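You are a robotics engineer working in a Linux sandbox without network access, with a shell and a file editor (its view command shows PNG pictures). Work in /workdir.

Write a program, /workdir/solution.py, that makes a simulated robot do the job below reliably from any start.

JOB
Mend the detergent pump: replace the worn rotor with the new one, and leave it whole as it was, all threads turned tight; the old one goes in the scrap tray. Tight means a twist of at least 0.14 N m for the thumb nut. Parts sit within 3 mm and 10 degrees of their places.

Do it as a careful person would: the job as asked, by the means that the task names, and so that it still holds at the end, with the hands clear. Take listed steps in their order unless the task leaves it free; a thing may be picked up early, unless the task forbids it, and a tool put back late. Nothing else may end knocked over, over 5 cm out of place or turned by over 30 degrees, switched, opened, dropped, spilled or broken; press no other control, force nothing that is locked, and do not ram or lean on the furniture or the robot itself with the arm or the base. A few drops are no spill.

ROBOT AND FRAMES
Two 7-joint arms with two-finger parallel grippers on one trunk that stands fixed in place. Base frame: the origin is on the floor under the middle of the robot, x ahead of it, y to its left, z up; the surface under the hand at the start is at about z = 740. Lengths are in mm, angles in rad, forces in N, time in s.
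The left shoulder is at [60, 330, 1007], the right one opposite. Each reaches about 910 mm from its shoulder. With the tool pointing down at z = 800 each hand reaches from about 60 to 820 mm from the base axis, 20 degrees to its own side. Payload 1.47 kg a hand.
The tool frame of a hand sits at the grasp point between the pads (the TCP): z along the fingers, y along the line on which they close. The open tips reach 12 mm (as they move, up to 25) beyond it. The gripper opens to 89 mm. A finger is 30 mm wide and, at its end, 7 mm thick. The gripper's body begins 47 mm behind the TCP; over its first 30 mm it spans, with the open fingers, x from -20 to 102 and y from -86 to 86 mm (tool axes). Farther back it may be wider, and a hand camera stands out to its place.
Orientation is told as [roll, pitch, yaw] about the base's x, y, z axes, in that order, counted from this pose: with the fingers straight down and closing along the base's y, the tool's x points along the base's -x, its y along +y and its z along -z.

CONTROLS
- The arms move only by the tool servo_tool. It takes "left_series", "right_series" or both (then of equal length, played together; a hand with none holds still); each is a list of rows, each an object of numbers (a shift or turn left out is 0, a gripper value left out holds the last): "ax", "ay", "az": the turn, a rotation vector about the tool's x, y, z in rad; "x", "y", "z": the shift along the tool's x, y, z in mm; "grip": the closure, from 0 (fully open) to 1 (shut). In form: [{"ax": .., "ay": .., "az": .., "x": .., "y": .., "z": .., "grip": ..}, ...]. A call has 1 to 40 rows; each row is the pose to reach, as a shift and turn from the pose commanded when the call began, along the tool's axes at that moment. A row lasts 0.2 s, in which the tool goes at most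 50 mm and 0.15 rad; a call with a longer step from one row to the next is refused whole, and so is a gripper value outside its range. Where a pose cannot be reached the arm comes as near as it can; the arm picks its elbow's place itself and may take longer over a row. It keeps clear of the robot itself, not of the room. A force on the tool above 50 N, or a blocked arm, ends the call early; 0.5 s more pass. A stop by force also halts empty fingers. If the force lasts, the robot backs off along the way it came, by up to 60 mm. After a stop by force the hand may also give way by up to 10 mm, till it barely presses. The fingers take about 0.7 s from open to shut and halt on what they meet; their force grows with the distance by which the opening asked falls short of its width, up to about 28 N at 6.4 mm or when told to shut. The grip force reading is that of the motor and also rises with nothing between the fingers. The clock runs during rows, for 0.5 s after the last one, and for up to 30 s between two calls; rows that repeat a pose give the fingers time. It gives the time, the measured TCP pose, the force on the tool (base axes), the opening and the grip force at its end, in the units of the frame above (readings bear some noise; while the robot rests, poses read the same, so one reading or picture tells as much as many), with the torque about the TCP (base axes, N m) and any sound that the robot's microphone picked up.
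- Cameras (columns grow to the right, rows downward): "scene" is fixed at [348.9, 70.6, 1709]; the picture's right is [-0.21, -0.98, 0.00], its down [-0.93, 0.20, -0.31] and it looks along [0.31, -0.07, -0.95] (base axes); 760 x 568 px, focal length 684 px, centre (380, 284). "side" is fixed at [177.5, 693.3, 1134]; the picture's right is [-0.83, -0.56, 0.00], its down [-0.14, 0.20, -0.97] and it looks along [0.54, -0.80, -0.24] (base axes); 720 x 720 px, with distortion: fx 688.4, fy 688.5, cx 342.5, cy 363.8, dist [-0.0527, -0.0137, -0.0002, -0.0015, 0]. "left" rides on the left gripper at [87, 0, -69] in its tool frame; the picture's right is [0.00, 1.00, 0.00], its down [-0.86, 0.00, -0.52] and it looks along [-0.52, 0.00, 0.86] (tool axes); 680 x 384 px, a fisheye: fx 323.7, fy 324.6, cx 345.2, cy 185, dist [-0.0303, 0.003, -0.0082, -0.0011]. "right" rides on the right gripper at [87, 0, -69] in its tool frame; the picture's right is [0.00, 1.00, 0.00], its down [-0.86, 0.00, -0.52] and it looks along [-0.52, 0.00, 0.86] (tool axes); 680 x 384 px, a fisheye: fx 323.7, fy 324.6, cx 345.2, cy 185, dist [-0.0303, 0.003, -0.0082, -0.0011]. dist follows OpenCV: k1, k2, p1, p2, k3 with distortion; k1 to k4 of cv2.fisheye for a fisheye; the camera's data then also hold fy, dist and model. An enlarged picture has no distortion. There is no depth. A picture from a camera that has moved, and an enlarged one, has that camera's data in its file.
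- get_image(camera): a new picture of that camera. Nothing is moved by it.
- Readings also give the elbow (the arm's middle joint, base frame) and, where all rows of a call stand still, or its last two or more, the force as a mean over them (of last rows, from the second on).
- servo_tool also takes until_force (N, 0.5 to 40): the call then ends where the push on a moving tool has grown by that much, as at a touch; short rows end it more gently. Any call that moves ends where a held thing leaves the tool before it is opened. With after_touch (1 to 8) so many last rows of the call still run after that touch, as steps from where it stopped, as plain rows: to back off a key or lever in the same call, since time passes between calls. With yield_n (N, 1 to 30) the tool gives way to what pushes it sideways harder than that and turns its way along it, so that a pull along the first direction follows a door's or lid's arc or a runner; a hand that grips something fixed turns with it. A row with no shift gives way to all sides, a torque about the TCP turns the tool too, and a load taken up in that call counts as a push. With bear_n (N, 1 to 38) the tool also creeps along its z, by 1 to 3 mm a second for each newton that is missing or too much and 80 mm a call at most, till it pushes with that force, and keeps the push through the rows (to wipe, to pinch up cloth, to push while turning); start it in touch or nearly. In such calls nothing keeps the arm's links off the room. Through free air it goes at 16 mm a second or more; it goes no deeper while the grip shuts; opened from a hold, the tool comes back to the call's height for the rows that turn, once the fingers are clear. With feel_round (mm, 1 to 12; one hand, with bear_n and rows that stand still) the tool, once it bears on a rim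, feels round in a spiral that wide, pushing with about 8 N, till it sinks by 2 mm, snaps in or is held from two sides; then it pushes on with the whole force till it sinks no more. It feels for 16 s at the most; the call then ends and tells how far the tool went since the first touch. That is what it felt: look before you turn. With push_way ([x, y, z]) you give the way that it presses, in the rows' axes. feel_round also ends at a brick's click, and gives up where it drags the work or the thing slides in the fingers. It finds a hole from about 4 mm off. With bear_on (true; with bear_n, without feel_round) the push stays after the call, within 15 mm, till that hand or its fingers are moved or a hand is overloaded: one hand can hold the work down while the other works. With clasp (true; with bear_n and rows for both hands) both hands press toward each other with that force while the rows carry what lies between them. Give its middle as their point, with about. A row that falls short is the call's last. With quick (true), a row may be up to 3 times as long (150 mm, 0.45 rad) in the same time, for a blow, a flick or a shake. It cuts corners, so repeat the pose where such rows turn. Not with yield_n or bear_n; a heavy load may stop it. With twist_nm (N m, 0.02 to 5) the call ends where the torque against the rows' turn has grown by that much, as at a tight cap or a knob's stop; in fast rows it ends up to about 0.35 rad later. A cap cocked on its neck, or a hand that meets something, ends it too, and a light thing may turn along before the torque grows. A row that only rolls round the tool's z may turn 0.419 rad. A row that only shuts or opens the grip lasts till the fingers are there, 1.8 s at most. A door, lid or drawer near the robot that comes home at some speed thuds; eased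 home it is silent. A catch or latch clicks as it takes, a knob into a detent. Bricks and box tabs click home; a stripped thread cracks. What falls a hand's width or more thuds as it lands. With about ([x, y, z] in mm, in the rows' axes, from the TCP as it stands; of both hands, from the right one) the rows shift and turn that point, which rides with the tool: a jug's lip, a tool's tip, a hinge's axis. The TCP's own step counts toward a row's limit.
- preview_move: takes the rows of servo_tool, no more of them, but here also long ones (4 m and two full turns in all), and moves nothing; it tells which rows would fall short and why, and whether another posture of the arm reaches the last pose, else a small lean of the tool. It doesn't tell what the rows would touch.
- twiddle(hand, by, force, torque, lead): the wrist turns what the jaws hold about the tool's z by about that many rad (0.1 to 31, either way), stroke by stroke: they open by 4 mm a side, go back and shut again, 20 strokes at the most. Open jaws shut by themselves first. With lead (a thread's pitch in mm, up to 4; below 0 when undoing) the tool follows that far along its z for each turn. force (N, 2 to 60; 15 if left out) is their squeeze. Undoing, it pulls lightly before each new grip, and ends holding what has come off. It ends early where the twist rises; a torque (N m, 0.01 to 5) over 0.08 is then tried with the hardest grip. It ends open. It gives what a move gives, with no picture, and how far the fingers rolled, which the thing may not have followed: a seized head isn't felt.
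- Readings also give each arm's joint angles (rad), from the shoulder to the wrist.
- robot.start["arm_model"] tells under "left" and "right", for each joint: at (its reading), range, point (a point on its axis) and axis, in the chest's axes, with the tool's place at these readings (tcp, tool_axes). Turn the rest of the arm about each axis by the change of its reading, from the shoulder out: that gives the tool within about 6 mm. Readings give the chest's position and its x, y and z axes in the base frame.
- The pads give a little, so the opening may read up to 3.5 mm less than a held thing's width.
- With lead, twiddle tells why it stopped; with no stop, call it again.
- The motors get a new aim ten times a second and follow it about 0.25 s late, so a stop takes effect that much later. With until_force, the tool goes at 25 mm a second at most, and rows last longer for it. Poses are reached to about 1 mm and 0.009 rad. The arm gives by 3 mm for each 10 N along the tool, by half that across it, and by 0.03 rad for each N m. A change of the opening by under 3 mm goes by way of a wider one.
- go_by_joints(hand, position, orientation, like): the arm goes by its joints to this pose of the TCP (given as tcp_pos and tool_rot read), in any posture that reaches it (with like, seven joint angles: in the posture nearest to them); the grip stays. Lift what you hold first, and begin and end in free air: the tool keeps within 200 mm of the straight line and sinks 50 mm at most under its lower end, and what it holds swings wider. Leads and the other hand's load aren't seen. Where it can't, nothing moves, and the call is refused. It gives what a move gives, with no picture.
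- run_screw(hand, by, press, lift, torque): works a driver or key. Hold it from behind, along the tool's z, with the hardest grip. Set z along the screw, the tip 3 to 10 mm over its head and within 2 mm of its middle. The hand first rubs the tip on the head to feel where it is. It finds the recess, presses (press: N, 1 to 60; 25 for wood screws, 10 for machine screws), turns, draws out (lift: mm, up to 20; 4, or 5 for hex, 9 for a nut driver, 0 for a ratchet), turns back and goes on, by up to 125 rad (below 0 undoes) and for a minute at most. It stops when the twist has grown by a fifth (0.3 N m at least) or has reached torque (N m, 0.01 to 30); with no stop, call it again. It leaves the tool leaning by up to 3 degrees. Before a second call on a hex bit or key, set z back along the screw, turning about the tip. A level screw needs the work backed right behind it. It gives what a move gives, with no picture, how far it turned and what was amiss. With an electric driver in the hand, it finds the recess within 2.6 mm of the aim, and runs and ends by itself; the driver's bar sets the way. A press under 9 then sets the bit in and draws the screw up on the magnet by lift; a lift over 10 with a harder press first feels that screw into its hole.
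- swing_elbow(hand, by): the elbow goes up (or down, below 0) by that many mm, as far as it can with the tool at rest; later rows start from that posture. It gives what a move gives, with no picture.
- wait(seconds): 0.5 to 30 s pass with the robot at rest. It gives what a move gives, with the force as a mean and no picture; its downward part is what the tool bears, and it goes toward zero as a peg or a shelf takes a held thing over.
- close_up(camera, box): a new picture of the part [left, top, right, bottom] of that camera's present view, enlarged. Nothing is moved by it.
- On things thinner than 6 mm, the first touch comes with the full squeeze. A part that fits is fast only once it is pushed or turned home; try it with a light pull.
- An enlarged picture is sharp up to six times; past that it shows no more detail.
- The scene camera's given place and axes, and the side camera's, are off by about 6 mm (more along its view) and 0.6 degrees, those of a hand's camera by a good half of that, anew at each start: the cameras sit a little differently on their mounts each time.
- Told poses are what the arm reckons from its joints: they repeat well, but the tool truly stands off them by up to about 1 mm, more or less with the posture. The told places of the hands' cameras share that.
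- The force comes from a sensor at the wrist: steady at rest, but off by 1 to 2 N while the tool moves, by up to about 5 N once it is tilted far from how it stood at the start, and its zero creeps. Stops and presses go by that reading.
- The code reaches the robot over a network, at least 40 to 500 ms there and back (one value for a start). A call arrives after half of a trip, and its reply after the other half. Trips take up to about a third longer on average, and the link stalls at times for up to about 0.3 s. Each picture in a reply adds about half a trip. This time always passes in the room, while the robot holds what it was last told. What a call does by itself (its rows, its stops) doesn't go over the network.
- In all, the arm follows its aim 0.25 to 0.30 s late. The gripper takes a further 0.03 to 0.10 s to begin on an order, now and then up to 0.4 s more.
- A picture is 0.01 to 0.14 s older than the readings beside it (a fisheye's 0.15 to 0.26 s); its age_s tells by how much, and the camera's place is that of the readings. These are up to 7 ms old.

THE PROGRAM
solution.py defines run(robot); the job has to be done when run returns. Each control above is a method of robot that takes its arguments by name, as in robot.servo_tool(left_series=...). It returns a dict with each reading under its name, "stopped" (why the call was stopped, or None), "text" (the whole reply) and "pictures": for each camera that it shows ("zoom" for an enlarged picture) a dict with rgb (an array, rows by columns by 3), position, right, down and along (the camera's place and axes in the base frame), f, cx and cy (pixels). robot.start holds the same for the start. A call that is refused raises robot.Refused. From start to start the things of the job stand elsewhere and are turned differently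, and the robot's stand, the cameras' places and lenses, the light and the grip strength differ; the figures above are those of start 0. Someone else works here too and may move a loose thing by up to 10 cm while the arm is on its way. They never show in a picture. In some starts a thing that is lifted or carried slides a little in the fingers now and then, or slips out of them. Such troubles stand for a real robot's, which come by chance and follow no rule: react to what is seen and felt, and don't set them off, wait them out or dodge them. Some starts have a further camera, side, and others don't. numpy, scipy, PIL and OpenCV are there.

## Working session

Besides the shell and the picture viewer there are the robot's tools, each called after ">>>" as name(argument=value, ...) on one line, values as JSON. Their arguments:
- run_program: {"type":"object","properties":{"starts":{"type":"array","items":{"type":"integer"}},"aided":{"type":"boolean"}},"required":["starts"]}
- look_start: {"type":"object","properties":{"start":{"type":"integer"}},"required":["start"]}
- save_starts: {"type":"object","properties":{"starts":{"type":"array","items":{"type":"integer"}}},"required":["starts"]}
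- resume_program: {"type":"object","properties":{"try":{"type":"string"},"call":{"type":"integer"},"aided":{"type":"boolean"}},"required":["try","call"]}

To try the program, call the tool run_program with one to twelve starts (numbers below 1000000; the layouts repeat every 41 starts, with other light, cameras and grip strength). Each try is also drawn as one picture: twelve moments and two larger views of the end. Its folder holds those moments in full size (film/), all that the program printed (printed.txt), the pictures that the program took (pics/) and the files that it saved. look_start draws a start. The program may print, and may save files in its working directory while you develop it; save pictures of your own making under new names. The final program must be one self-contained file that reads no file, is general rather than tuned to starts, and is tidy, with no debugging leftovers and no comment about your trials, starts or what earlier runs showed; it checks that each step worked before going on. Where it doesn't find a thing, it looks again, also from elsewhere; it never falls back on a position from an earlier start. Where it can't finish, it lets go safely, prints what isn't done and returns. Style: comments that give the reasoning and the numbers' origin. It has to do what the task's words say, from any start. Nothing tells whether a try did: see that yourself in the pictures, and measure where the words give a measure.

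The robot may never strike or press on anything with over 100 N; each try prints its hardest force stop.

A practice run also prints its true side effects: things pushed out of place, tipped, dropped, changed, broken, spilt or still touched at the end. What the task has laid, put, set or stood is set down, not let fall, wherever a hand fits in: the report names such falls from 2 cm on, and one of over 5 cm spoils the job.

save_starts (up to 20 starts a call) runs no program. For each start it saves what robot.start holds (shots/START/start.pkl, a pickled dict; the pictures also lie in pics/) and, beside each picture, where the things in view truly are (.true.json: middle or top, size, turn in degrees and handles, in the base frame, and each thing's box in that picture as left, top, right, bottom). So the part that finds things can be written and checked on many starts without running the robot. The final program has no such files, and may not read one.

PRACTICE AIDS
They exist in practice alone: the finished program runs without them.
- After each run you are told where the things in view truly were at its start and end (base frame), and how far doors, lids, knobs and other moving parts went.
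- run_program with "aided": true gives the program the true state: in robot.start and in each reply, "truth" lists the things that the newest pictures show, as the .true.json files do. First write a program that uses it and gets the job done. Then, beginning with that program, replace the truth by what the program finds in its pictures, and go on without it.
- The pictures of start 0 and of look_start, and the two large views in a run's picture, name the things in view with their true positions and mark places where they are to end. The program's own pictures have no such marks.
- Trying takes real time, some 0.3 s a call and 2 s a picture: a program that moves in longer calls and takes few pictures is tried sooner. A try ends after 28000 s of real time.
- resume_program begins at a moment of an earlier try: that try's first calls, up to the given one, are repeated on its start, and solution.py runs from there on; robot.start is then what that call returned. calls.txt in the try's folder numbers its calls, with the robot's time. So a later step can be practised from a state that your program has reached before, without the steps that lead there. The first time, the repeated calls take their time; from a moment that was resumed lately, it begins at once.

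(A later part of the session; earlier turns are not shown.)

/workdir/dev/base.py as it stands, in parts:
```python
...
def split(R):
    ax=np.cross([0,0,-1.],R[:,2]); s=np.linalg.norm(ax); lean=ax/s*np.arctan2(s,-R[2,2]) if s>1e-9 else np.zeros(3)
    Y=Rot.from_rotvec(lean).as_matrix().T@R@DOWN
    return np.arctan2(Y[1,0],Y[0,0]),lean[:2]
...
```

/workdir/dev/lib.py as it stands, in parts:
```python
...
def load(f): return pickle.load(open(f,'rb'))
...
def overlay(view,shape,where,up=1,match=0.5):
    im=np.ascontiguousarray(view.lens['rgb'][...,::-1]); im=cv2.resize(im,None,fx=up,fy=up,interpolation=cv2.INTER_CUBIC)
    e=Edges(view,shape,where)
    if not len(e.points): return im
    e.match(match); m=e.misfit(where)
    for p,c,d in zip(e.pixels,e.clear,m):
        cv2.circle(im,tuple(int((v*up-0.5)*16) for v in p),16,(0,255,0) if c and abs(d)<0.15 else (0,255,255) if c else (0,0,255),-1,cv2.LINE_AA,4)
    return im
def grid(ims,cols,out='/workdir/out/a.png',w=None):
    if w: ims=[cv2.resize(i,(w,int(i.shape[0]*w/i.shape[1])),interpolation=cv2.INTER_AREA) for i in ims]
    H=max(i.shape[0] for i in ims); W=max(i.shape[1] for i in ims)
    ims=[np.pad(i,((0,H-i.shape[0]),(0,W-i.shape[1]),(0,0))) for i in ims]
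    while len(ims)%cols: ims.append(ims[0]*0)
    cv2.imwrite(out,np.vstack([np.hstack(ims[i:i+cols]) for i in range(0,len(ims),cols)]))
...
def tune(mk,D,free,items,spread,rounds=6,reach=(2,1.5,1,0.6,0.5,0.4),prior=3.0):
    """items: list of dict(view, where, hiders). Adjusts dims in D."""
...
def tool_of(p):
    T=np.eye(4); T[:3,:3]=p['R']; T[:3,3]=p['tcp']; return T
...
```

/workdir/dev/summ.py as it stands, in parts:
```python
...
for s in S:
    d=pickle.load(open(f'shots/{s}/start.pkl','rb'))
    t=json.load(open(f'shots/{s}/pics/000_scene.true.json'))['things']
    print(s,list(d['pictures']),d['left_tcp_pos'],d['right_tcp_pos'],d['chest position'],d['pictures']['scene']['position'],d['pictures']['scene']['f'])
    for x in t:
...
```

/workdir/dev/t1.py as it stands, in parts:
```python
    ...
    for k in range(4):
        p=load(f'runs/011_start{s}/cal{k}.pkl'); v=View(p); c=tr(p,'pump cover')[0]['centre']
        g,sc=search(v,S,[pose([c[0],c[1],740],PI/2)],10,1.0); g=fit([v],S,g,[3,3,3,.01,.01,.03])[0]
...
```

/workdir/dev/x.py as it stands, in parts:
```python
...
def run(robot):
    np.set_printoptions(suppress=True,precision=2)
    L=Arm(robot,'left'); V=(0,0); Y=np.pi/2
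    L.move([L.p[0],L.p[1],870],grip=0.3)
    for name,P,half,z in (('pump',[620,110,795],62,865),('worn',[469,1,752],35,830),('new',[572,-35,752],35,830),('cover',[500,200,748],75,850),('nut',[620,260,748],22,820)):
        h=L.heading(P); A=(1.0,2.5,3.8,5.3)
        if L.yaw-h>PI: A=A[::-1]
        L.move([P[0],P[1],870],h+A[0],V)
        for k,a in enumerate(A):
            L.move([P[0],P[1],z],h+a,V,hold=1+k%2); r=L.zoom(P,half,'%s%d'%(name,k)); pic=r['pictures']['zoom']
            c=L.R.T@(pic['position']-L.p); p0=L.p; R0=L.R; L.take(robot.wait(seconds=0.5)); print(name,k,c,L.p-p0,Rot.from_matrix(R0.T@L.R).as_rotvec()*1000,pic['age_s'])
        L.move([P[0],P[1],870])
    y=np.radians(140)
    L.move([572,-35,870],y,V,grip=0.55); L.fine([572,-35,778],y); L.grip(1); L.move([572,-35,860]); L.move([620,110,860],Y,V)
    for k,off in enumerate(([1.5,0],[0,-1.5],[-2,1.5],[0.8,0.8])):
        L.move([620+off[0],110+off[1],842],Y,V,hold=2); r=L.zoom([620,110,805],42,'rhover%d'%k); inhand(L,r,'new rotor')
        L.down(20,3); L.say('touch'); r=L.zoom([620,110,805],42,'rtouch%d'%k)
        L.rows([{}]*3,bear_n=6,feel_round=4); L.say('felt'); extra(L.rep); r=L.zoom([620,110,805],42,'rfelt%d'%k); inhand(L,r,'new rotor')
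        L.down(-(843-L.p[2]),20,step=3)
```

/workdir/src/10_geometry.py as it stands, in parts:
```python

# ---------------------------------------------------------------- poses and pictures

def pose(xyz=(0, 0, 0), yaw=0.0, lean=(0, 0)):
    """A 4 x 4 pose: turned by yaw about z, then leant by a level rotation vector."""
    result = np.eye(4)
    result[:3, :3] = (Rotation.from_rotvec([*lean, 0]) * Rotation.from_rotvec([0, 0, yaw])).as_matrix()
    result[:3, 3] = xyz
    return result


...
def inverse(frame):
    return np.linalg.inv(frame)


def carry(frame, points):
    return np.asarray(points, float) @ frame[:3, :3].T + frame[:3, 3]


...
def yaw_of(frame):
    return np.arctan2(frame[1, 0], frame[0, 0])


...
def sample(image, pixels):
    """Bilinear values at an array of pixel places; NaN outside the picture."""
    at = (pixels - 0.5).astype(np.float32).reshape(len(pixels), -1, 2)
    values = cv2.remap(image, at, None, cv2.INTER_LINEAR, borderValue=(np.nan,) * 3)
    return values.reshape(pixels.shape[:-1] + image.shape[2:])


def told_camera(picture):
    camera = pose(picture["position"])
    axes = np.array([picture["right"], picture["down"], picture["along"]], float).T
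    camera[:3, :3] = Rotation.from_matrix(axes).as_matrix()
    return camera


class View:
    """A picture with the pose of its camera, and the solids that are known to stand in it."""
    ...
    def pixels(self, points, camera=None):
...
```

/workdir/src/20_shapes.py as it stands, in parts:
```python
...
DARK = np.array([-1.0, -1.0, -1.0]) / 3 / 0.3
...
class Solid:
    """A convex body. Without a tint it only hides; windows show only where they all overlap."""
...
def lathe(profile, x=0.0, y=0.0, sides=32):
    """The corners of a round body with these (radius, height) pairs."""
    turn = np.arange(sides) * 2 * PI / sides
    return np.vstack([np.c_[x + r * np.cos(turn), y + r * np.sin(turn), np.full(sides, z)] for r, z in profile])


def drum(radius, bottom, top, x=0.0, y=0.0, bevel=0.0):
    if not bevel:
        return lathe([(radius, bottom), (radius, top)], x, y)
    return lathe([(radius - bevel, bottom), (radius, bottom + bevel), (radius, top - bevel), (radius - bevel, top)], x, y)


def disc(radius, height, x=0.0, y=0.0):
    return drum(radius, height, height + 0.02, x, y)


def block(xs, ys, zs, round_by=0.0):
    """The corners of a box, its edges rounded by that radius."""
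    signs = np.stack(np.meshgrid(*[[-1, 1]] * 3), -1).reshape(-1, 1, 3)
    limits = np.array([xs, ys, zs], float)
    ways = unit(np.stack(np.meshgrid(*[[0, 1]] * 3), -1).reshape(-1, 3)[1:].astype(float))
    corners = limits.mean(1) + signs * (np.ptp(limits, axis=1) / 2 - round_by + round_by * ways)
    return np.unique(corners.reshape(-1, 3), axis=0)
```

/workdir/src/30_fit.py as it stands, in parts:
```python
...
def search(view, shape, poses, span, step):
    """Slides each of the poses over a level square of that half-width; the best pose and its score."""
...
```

View /workdir/out/a.png

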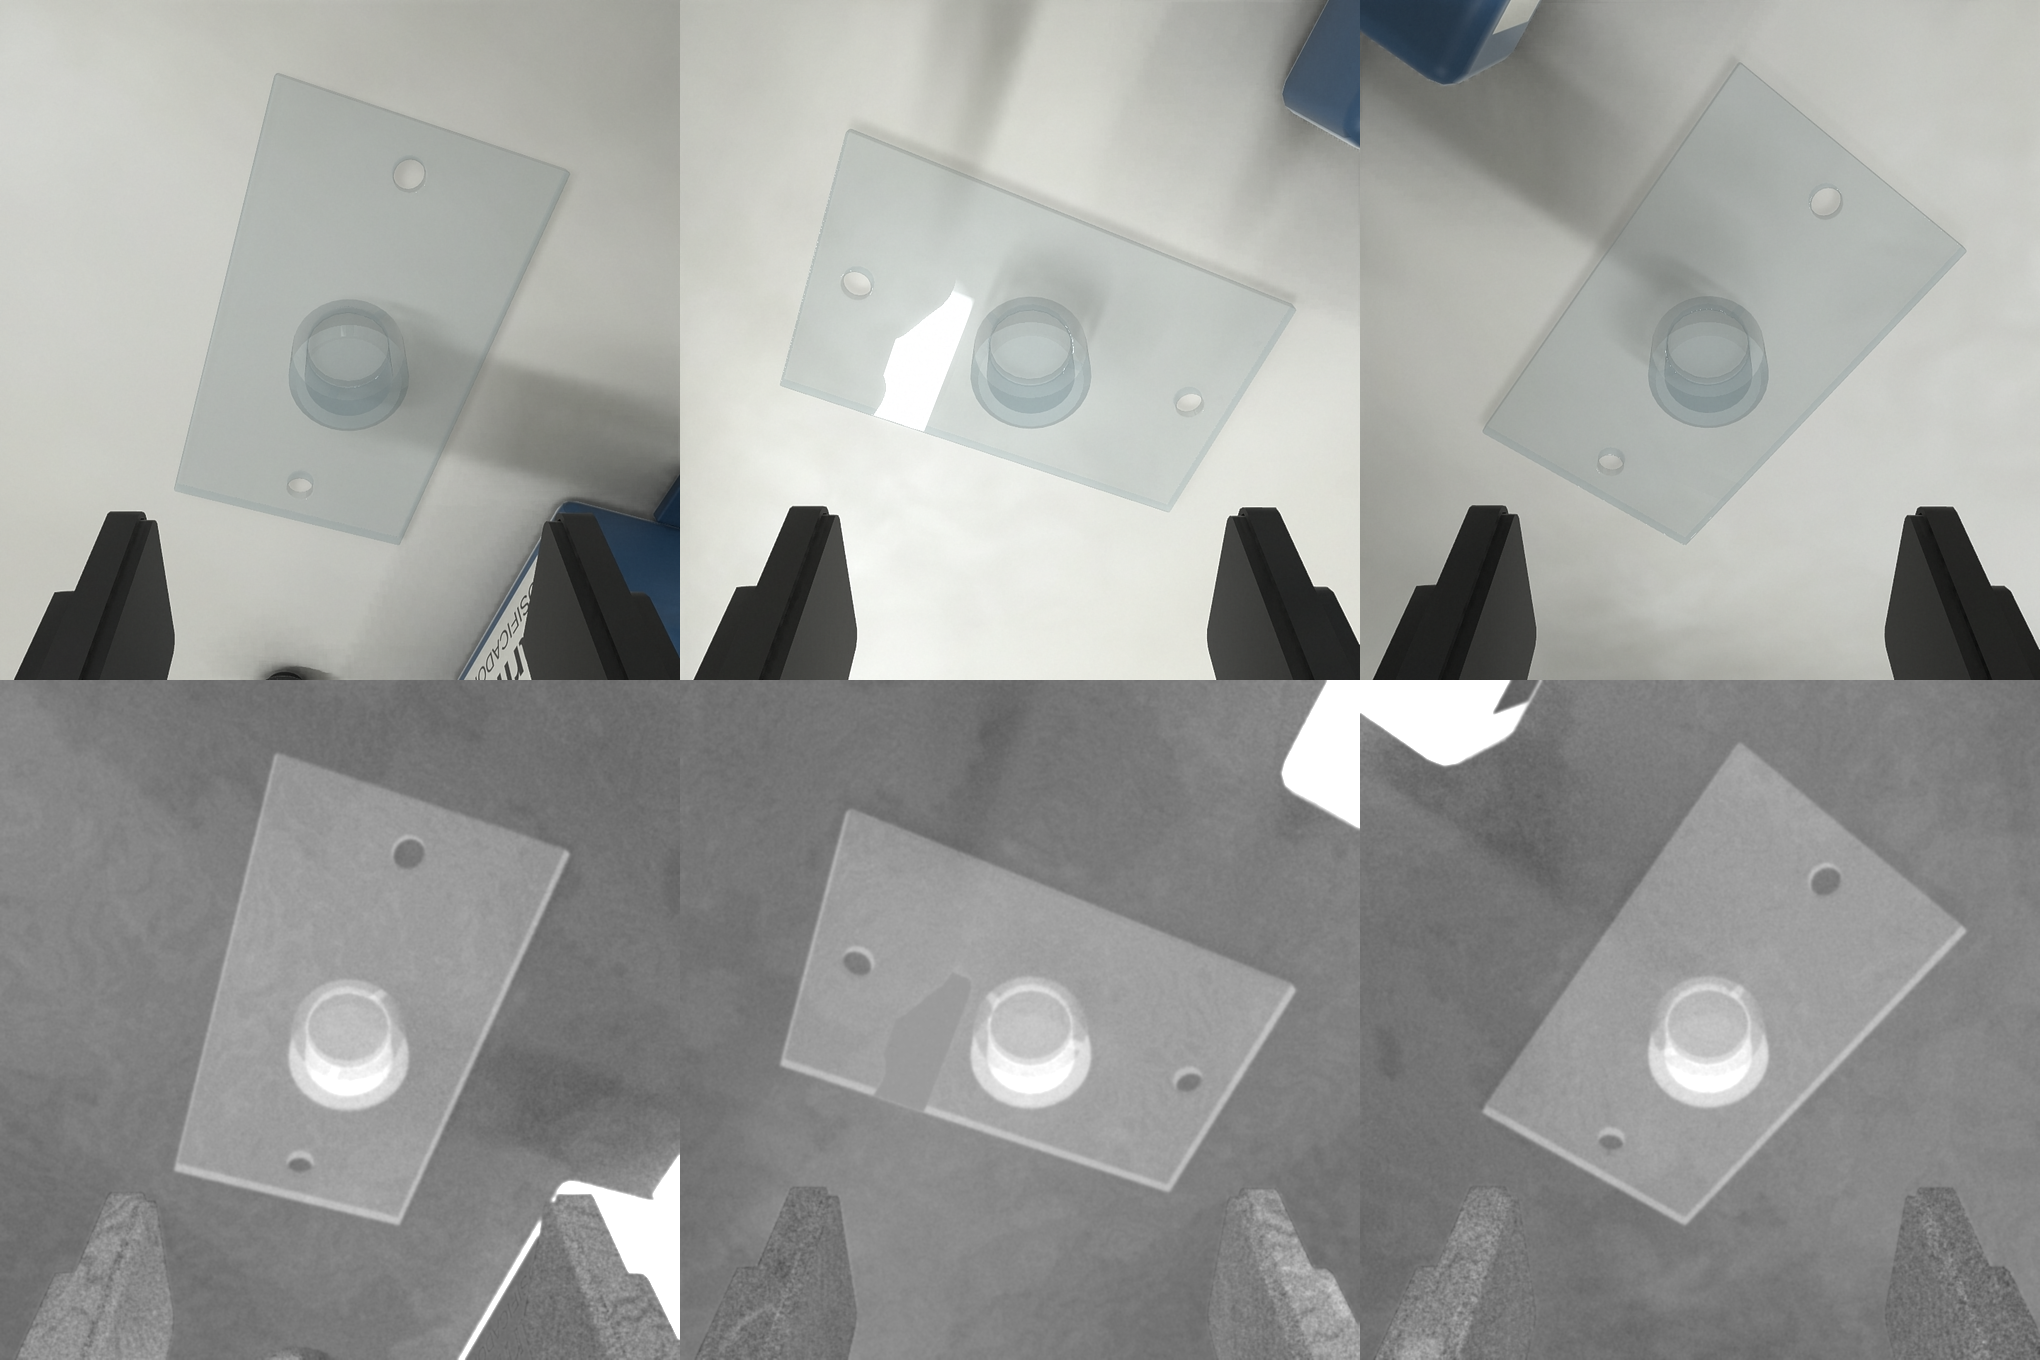

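```bash
cd /workdir && cat >> src/20_shapes.py <<'E'


def finger_reach(opening):
    """How far the tips reach beyond the TCP; measured by touching the table at these openings."""
    return float(np.interp(opening, [0, 16, 22, 40, 62, 75, 88.8], [24.7, 25.6, 25.3, 24.4, 21.3, 18, 12.5]))


def fingers(opening):
    """The fingers as solids in the tool's frame: a thin tip, a thicker shank and the links."""
    tip, half = finger_reach(opening), opening / 2 - 0.3
    parts = [(15, 8, tip, tip - 60), (15, 14, tip - 15, tip - 60), (18, 45, tip - 42, tip - 75)]
    return [Solid(block((-wide, wide), sorted([side * half, side * (half + thick)]), (back, front)))
            for side in (-1, 1) for wide, thick, front, back in parts]
E
cat > dev/t5.py <<'E'
exec(open('/workdir/dev/lib.py').read())
MOUNT=np.load('out/mount0.npy')
def hv(p,M=MOUNT):
    T=tool_of(p); return View(p,T@M,[(s,T) for s in fingers(p['w'])])
CLEAR=np.array([-1.3,-0.3,0.9])/0.09
def cover(d):
    S=[Solid(block((-d['x'],d['x']),(-d['y'],d['y']),(d['z0'],d['z1']),0.3),1*CLEAR,True,coarse=2),Solid(lathe([(d['r0'],4),(d['r'],d['kz']-1),(d['r']-d['kb'],d['kz'])]),1*CLEAR,True)]
    for x in(-48,48):
        t=-CLEAR; S+=[Solid(disc(d['h'],0,x),t,True),Solid(disc(d['h'],4,x),t,True)]
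    return S
D=dict(x=60,y=36,z0=0,z1=4,r0=15,r=15,kz=22,kb=0.6,h=3.6); items=[]
for k in range(4):
    v=hv(load(f'runs/012_start0/cover{k}.pkl'))
    g,sc=search(v,cover(D),[pose([500,200,740],PI/2)],6,1); print(sc); items.append(dict(view=v,where=g))
tune(cover,D,'x y z0 z1 r0 r kz kb h'.split(),items,[1,1,0.1,.002,.002,0.05],rounds=5,reach=(1.5,1,0.8,0.6,0.5))
for I in items: print(I['where'][:3,3],np.degrees(yaw_of(I['where'])),I['q'])
ims=[overlay(I['view'],cover(D),I['where']) for I in items[:1]]
for n in ('cover_held','cover_hover'):
    p=load(f'runs/007_start0/{n}.pkl'); v=hv(p); T=tool_of(p); g=T@pose([0,0,29.7])@np.diag([-1,1,-1,1.])
    w,q=fit(v,cover(D),g,[1,.3,1,.01,.02,.03]); print(n,(inverse(g)@w)[:3,3],Rotation.from_matrix((inverse(g)@w)[:3,:3]).as_rotvec(degrees=True),q); ims.append(overlay(v,cover(D),w))
def nut(d):
    return [Solid(lathe([(d['nr']-d['nb0'],d['nz']),(d['nr'],d['nz']+1),(d['nr'],15),(d['nr']-d['nb'],16)]),DARK),Solid(drum(d['cr'],0,7),DARK),Solid(disc(d['hr'],16.05),1*DARK,True)]
D=dict(nr=11.35,nz=6.1,nb=0.5,nb0=0.5,cr=6,hr=3.3); items=[]
for k in range(4):
    v=hv(load(f'runs/012_start0/nut{k}.pkl'))
    g,sc=search(v,nut(D),[pose([620,260,740],PI/2)],6,.5); print(sc); items.append(dict(view=v,where=g))
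tune(nut,D,'nr nz nb hr'.split(),items,[1,1,0.1,.002,.002,0.0],rounds=5,reach=(1.5,1,0.8,0.6,0.5))
for I in items: print(I['where'][:3,3],np.degrees(yaw_of(I['where'])),I['q'])
ims+=[overlay(I['view'],nut(D),I['where']) for I in items[:1]]
for n in ('nut_held','nut_hover'):
    p=load(f'runs/007_start0/{n}.pkl'); v=hv(p); T=tool_of(p); g=T@pose([0,0,27.9])@np.diag([-1,1,-1,1.])
    w,q=fit(v,nut(D),g,[1,.3,1,.01,.05,0]); print(n,(inverse(g)@w)[:3,3],Rotation.from_matrix((inverse(g)@w)[:3,:3]).as_rotvec(degrees=True),q); im=overlay(v,nut(D),w)
    for s,T in v.hiders: cv2.polylines(im,[cv2.convexHull(v.pixels(carry(T,s.corners)).astype(np.int32))],True,(255,128,0))
    ims.append(im)
for s,T in hv(load('runs/007_start0/cover_held.pkl')).hiders: cv2.polylines(ims[1],[cv2.convexHull(hv(load('runs/007_start0/cover_held.pkl')).pixels(carry(T,s.corners)).astype(np.int32))],True,(255,128,0))
grid(ims,3)
E
python dev/t5.py
```

```text
0.8683317842114949
0.8513441580701367
0.8516647685444961
0.8368451478051359
0 mad 0.138 q 0.87 {'x': 60.19, 'y': 36.14, 'z0': 0.09, 'z1': 3.86, 'r0': 15.08, 'r': 15.07, 'kz': 20.88, 'kb': 0.52, 'h': 3.83}
1 mad 0.030 q 0.99 {'x': 60.2, 'y': 36.15, 'z0': 0.16, 'z1': 3.82, 'r0': 15.07, 'r': 15.09, 'kz': 20.79, 'kb': 0.54, 'h': 3.85}
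2 mad 0.028 q 0.99 {'x': 60.2, 'y': 36.14, 'z0': 0.12, 'z1': 3.8, 'r0': 15.07, 'r': 15.09, 'kz': 20.81, 'kb': 0.55, 'h': 3.85}
3 mad 0.028 q 0.99 {'x': 60.2, 'y': 36.15, 'z0': 0.14, 'z1': 3.78, 'r0': 15.07, 'r': 15.08, 'kz': 20.82, 'kb': 0.56, 'h': 3.86}
4 mad 0.027 q 0.99 {'x': 60.2, 'y': 36.15, 'z0': 0.16, 'z1': 3.77, 'r0': 15.07, 'r': 15.08, 'kz': 20.83, 'kb': 0.56, 'h': 3.86}
[500.28 199.17 740.14] 89.90737207631122 0.9917582417582418
[499.36 199.64 739.96] 89.8781470687061 0.9806629834254144
[500.01 200.46 740.26] 89.92385929721728 0.9917582417582418
[500.74 200.53 740.31] 89.86425583176035 0.9944903581267218
cover_held [-0.35 -0.22  0.08] [-0.01 -0.61 -0.08] 0.9570815450643777
cover_hover [ 0.18 -0.29  0.28] [ 0.29 -0.09  0.06] 0.5085470085470085
0.9873026109810693
0.9895095397622032
0.9903414226182488
0.9705949842813651
0 mad 0.115 q 0.98 {'nr': 11.41, 'nz': 5.83, 'nb': 0.5, 'hr': 3.36}
1 mad 0.045 q 0.97 {'nr': 11.42, 'nz': 5.82, 'nb': 0.51, 'hr': 3.36}
2 mad 0.043 q 0.98 {'nr': 11.43, 'nz': 5.83, 'nb': 0.52, 'hr': 3.36}
3 mad 0.040 q 0.98 {'nr': 11.44, 'nz': 5.83, 'nb': 0.53, 'hr': 3.36}
4 mad 0.037 q 0.97 {'nr': 11.44, 'nz': 5.84, 'nb': 0.54, 'hr': 3.36}
[620.7  260.62 740.04] 90.00000169755683 0.9553571428571429
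[620.57 260.5  740.02] 90.00000026147247 0.9821428571428571
[619.94 259.82 740.03] 89.99999601762296 0.9642857142857143
[620.33 260.07 740.02] 90.00000003006885 0.9732142857142857
nut_held [ 0.78 -0.22  0.28] [0.04 0.35 0.  ] 0.9428571428571428
nut_hover [ 0.84 -0.22  0.21] [ 0.03  0.42 -0.  ] 0.9571428571428572
```

View /workdir/out/a.png

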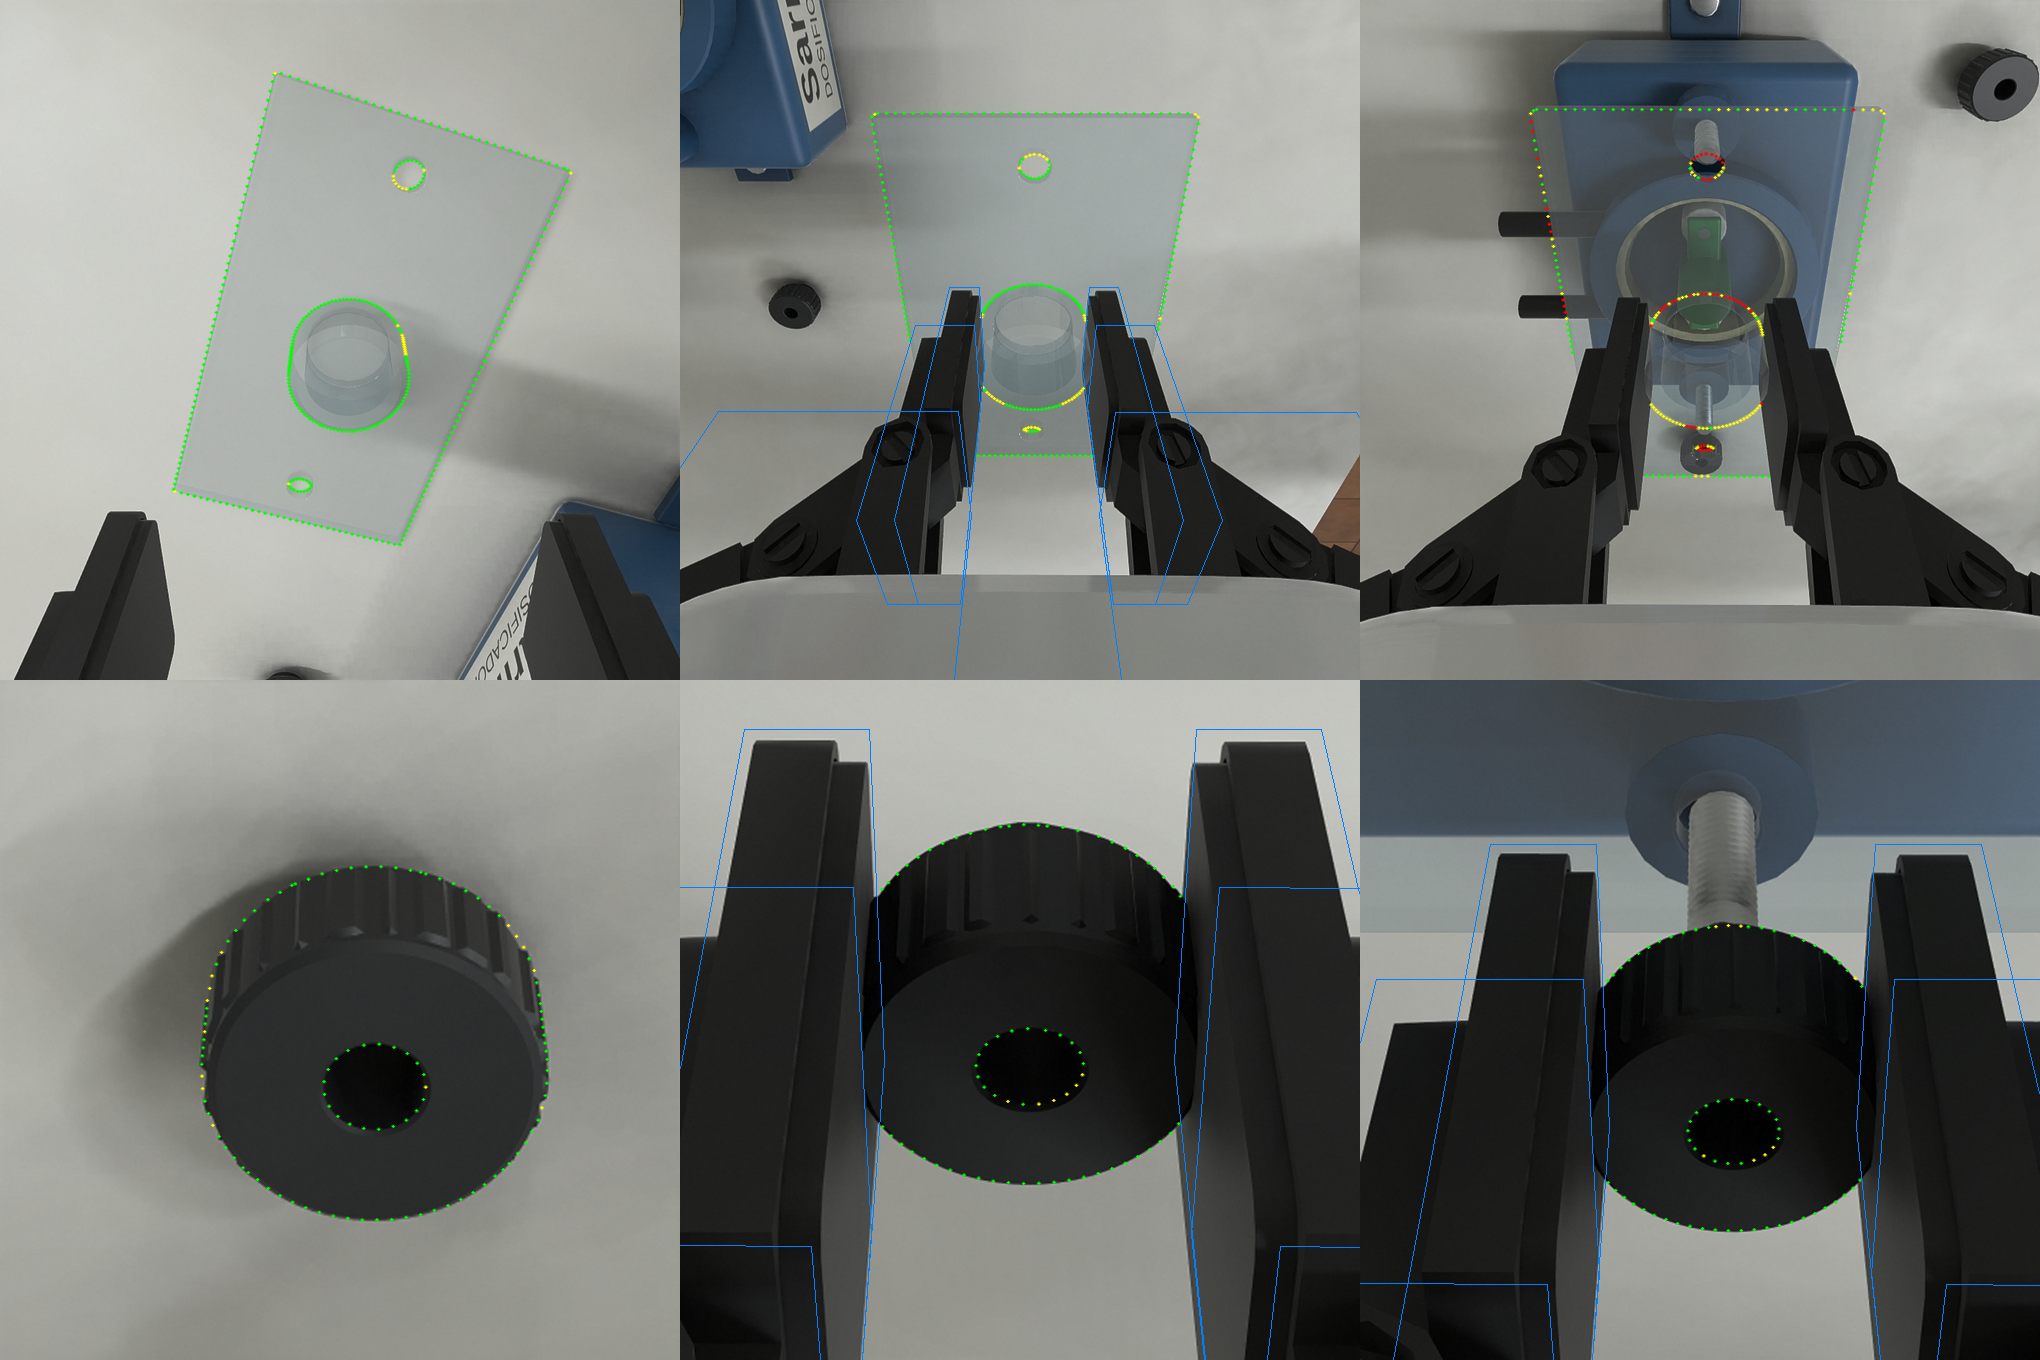

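```bash
cd /workdir && cat > dev/t6.py <<'E'
exec(open('/workdir/dev/lib.py').read())
import json
X=np.arange(250,1100,2.); Y=np.arange(-600,700,2.); ims=[]
for s in range(20):
    d=load(f'shots/{s}/start.pkl'); p=d['pictures']['scene']; v=View(p,told_camera(p))
    T={t['name']:t for t in json.load(open(f'shots/{s}/pics/000_scene.true.json'))['things'] if 'centre' in t}
    g=np.stack(np.meshgrid(X,Y,[755],indexing='ij'),-1)[:,:,0]; L=sample(v.log,v.pixels(g)); L=L-np.nanmedian(L[50:300,100:550],axis=(0,1))
    red=L@[1,-.6,-.4]; green=L@[-.6,1,-.4]; blue=L@[-1,0,1]
    def at(M,n,r): 
        if n not in T: return np.nan
        c=T[n]['centre']; i=int((c[0]-250)/2); j=int((c[1]+600)/2); return np.nanpercentile(M[i-r:i+r,j-r:j+r],95 if n=='new rotor' else 60)
    c=lambda n:T[n]['centre'][:2] if n in T else None
    dl=lambda n:int(gap(c(n),(60,330))) if n in T else None
    print(s,p.get('model'),np.round(p['position']),'red %.2f green %.2f blue %.2f'%(at(red,'scrap tray',20),at(green,'new rotor',15),at(blue,'pump cover',25)),c('pump cover'),c('new rotor'),dl('new rotor'),c('scrap tray'),dl('scrap tray'),c('leaflet'),d['chest position'])
    im=np.nan_to_num(np.clip(L.mean(-1)*60+150,0,255))[...,None].repeat(3,-1).astype(np.uint8)
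    im[red>0.35]=(0,160,255); im[red>0.65]=(0,0,255); im[green>0.22]=(0,255,0); im[blue>0.22]=(255,0,0); ims.append(im[::-1,::-1].copy())
grid(ims,5,w=400)
E
python dev/t6.py
```

```text
0 None [ 349.   71. 1709.] red 0.88 green 0.51 blue 0.25 [620.0, 110.0] [572.0, -35.0] 628 [655.0, -158.0] 769 None [0.1, 0.1, 1007.0]
1 None [ 478.  -48. 1718.] red 0.85 green 0.56 blue 0.24 [670.0, 60.0] [762.0, -146.0] 848 [598.0, -144.0] 717 None [0.0, -0.2, 1007.1]
2 None [ 575.  -79. 1697.] red 0.89 green 0.51 blue 0.21 [670.0, 210.0] [649.0, 76.0] 641 [799.0, -25.0] 819 None [-0.0, 0.1, 1007.0]
3 None [ 252.  233. 1701.] red 0.92 green 0.59 blue 0.16 [620.0, 260.0] [688.0, 54.0] 685 [565.0, -11.0] 609 None [0.0, 0.0, 1006.8]
4 None [ 397.  259. 1717.] red 0.93 green 0.58 blue 0.21 [620.0, 210.0] [517.0, 8.0] 559 [687.0, 40.0] 690 None [-0.1, 0.1, 1007.1]
5 None [ 503.  217. 1820.] red nan green 0.53 blue 0.23 [570.0, 210.0] [595.0, 23.0] 616 None None None [-0.1, 0.2, 1007.0]
6 None [ 249.  -16. 1674.] red 0.89 green 0.57 blue 0.24 [570.0, 160.0] [542.0, -6.0] 587 [636.0, -135.0] 740 None [-0.0, -0.1, 1007.0]
7 None [ 305.  213. 1652.] red 0.94 green 0.56 blue 0.21 [570.0, 210.0] [572.0, -39.0] 631 [652.0, 93.0] 637 None [0.1, 0.0, 1006.9]
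8 None [ 245.  231. 1629.] red 0.88 green 0.56 blue 0.26 [570.0, 160.0] [600.0, 312.0] 540 [575.0, -118.0] 682 None [-0.0, -0.1, 1007.1]
9 None [ 647.  167. 1804.] red nan green 0.51 blue 0.21 [620.0, 210.0] [545.0, 32.0] 569 None None None [0.0, -0.1, 1007.0]
10 None [ 223.   19. 1728.] red 0.91 green 0.54 blue 0.23 [570.0, 160.0] [481.0, -71.0] 581 [614.0, -33.0] 662 None [0.0, 0.1, 1007.2]
11 None [ 392.  145. 1714.] red 0.92 green 0.58 blue 0.23 [670.0, 210.0] [685.0, 80.0] 673 [667.0, -48.0] 715 [900.0, 289.0] [0.0, -0.2, 1006.9]
12 None [ 284.  174. 1724.] red 0.89 green 0.51 blue 0.18 [570.0, 260.0] [696.0, 316.0] 636 [607.0, 8.0] 634 None [-0.1, 0.0, 1007.1]
13 None [ 237.  221. 2082.] red 0.86 green 0.52 blue 0.24 [620.0, 210.0] [495.0, 135.0] 476 [559.0, 2.0] 597 None [-0.0, 0.1, 1006.9]
14 None [ 714.  -18. 1752.] red 0.85 green 0.46 blue 0.22 [620.0, 60.0] [557.0, -117.0] 668 [682.0, -187.0] 808 None [-0.0, -0.1, 1006.8]
15 None [ 471.  254. 1682.] red nan green 0.55 blue 0.25 [670.0, 110.0] [744.0, -174.0] 849 None None None [-0.0, -0.1, 1007.0]
16 None [ 403.   53. 1743.] red 0.84 green 0.51 blue 0.23 [620.0, 160.0] [666.0, -43.0] 711 [518.0, -18.0] 575 None [0.0, 0.1, 1007.0]
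17 None [ 707.  162. 1731.] red 0.80 green 0.46 blue 0.22 [570.0, 210.0] [570.0, 352.0] 510 [681.0, 3.0] 701 [790.0, 376.0] [-0.0, 0.2, 1006.8]
18 None [ 348.   43. 1774.] red 0.86 green 0.46 blue 0.24 [570.0, 160.0] [472.0, 192.0] 434 [582.0, -159.0] 715 None [0.0, 0.0, 1006.9]
19 None [ 352.  129. 1718.] red nan green 0.55 blue 0.22 [620.0, 160.0] [700.0, -177.0] 816 None None None [0.1, -0.0, 1006.9]
```

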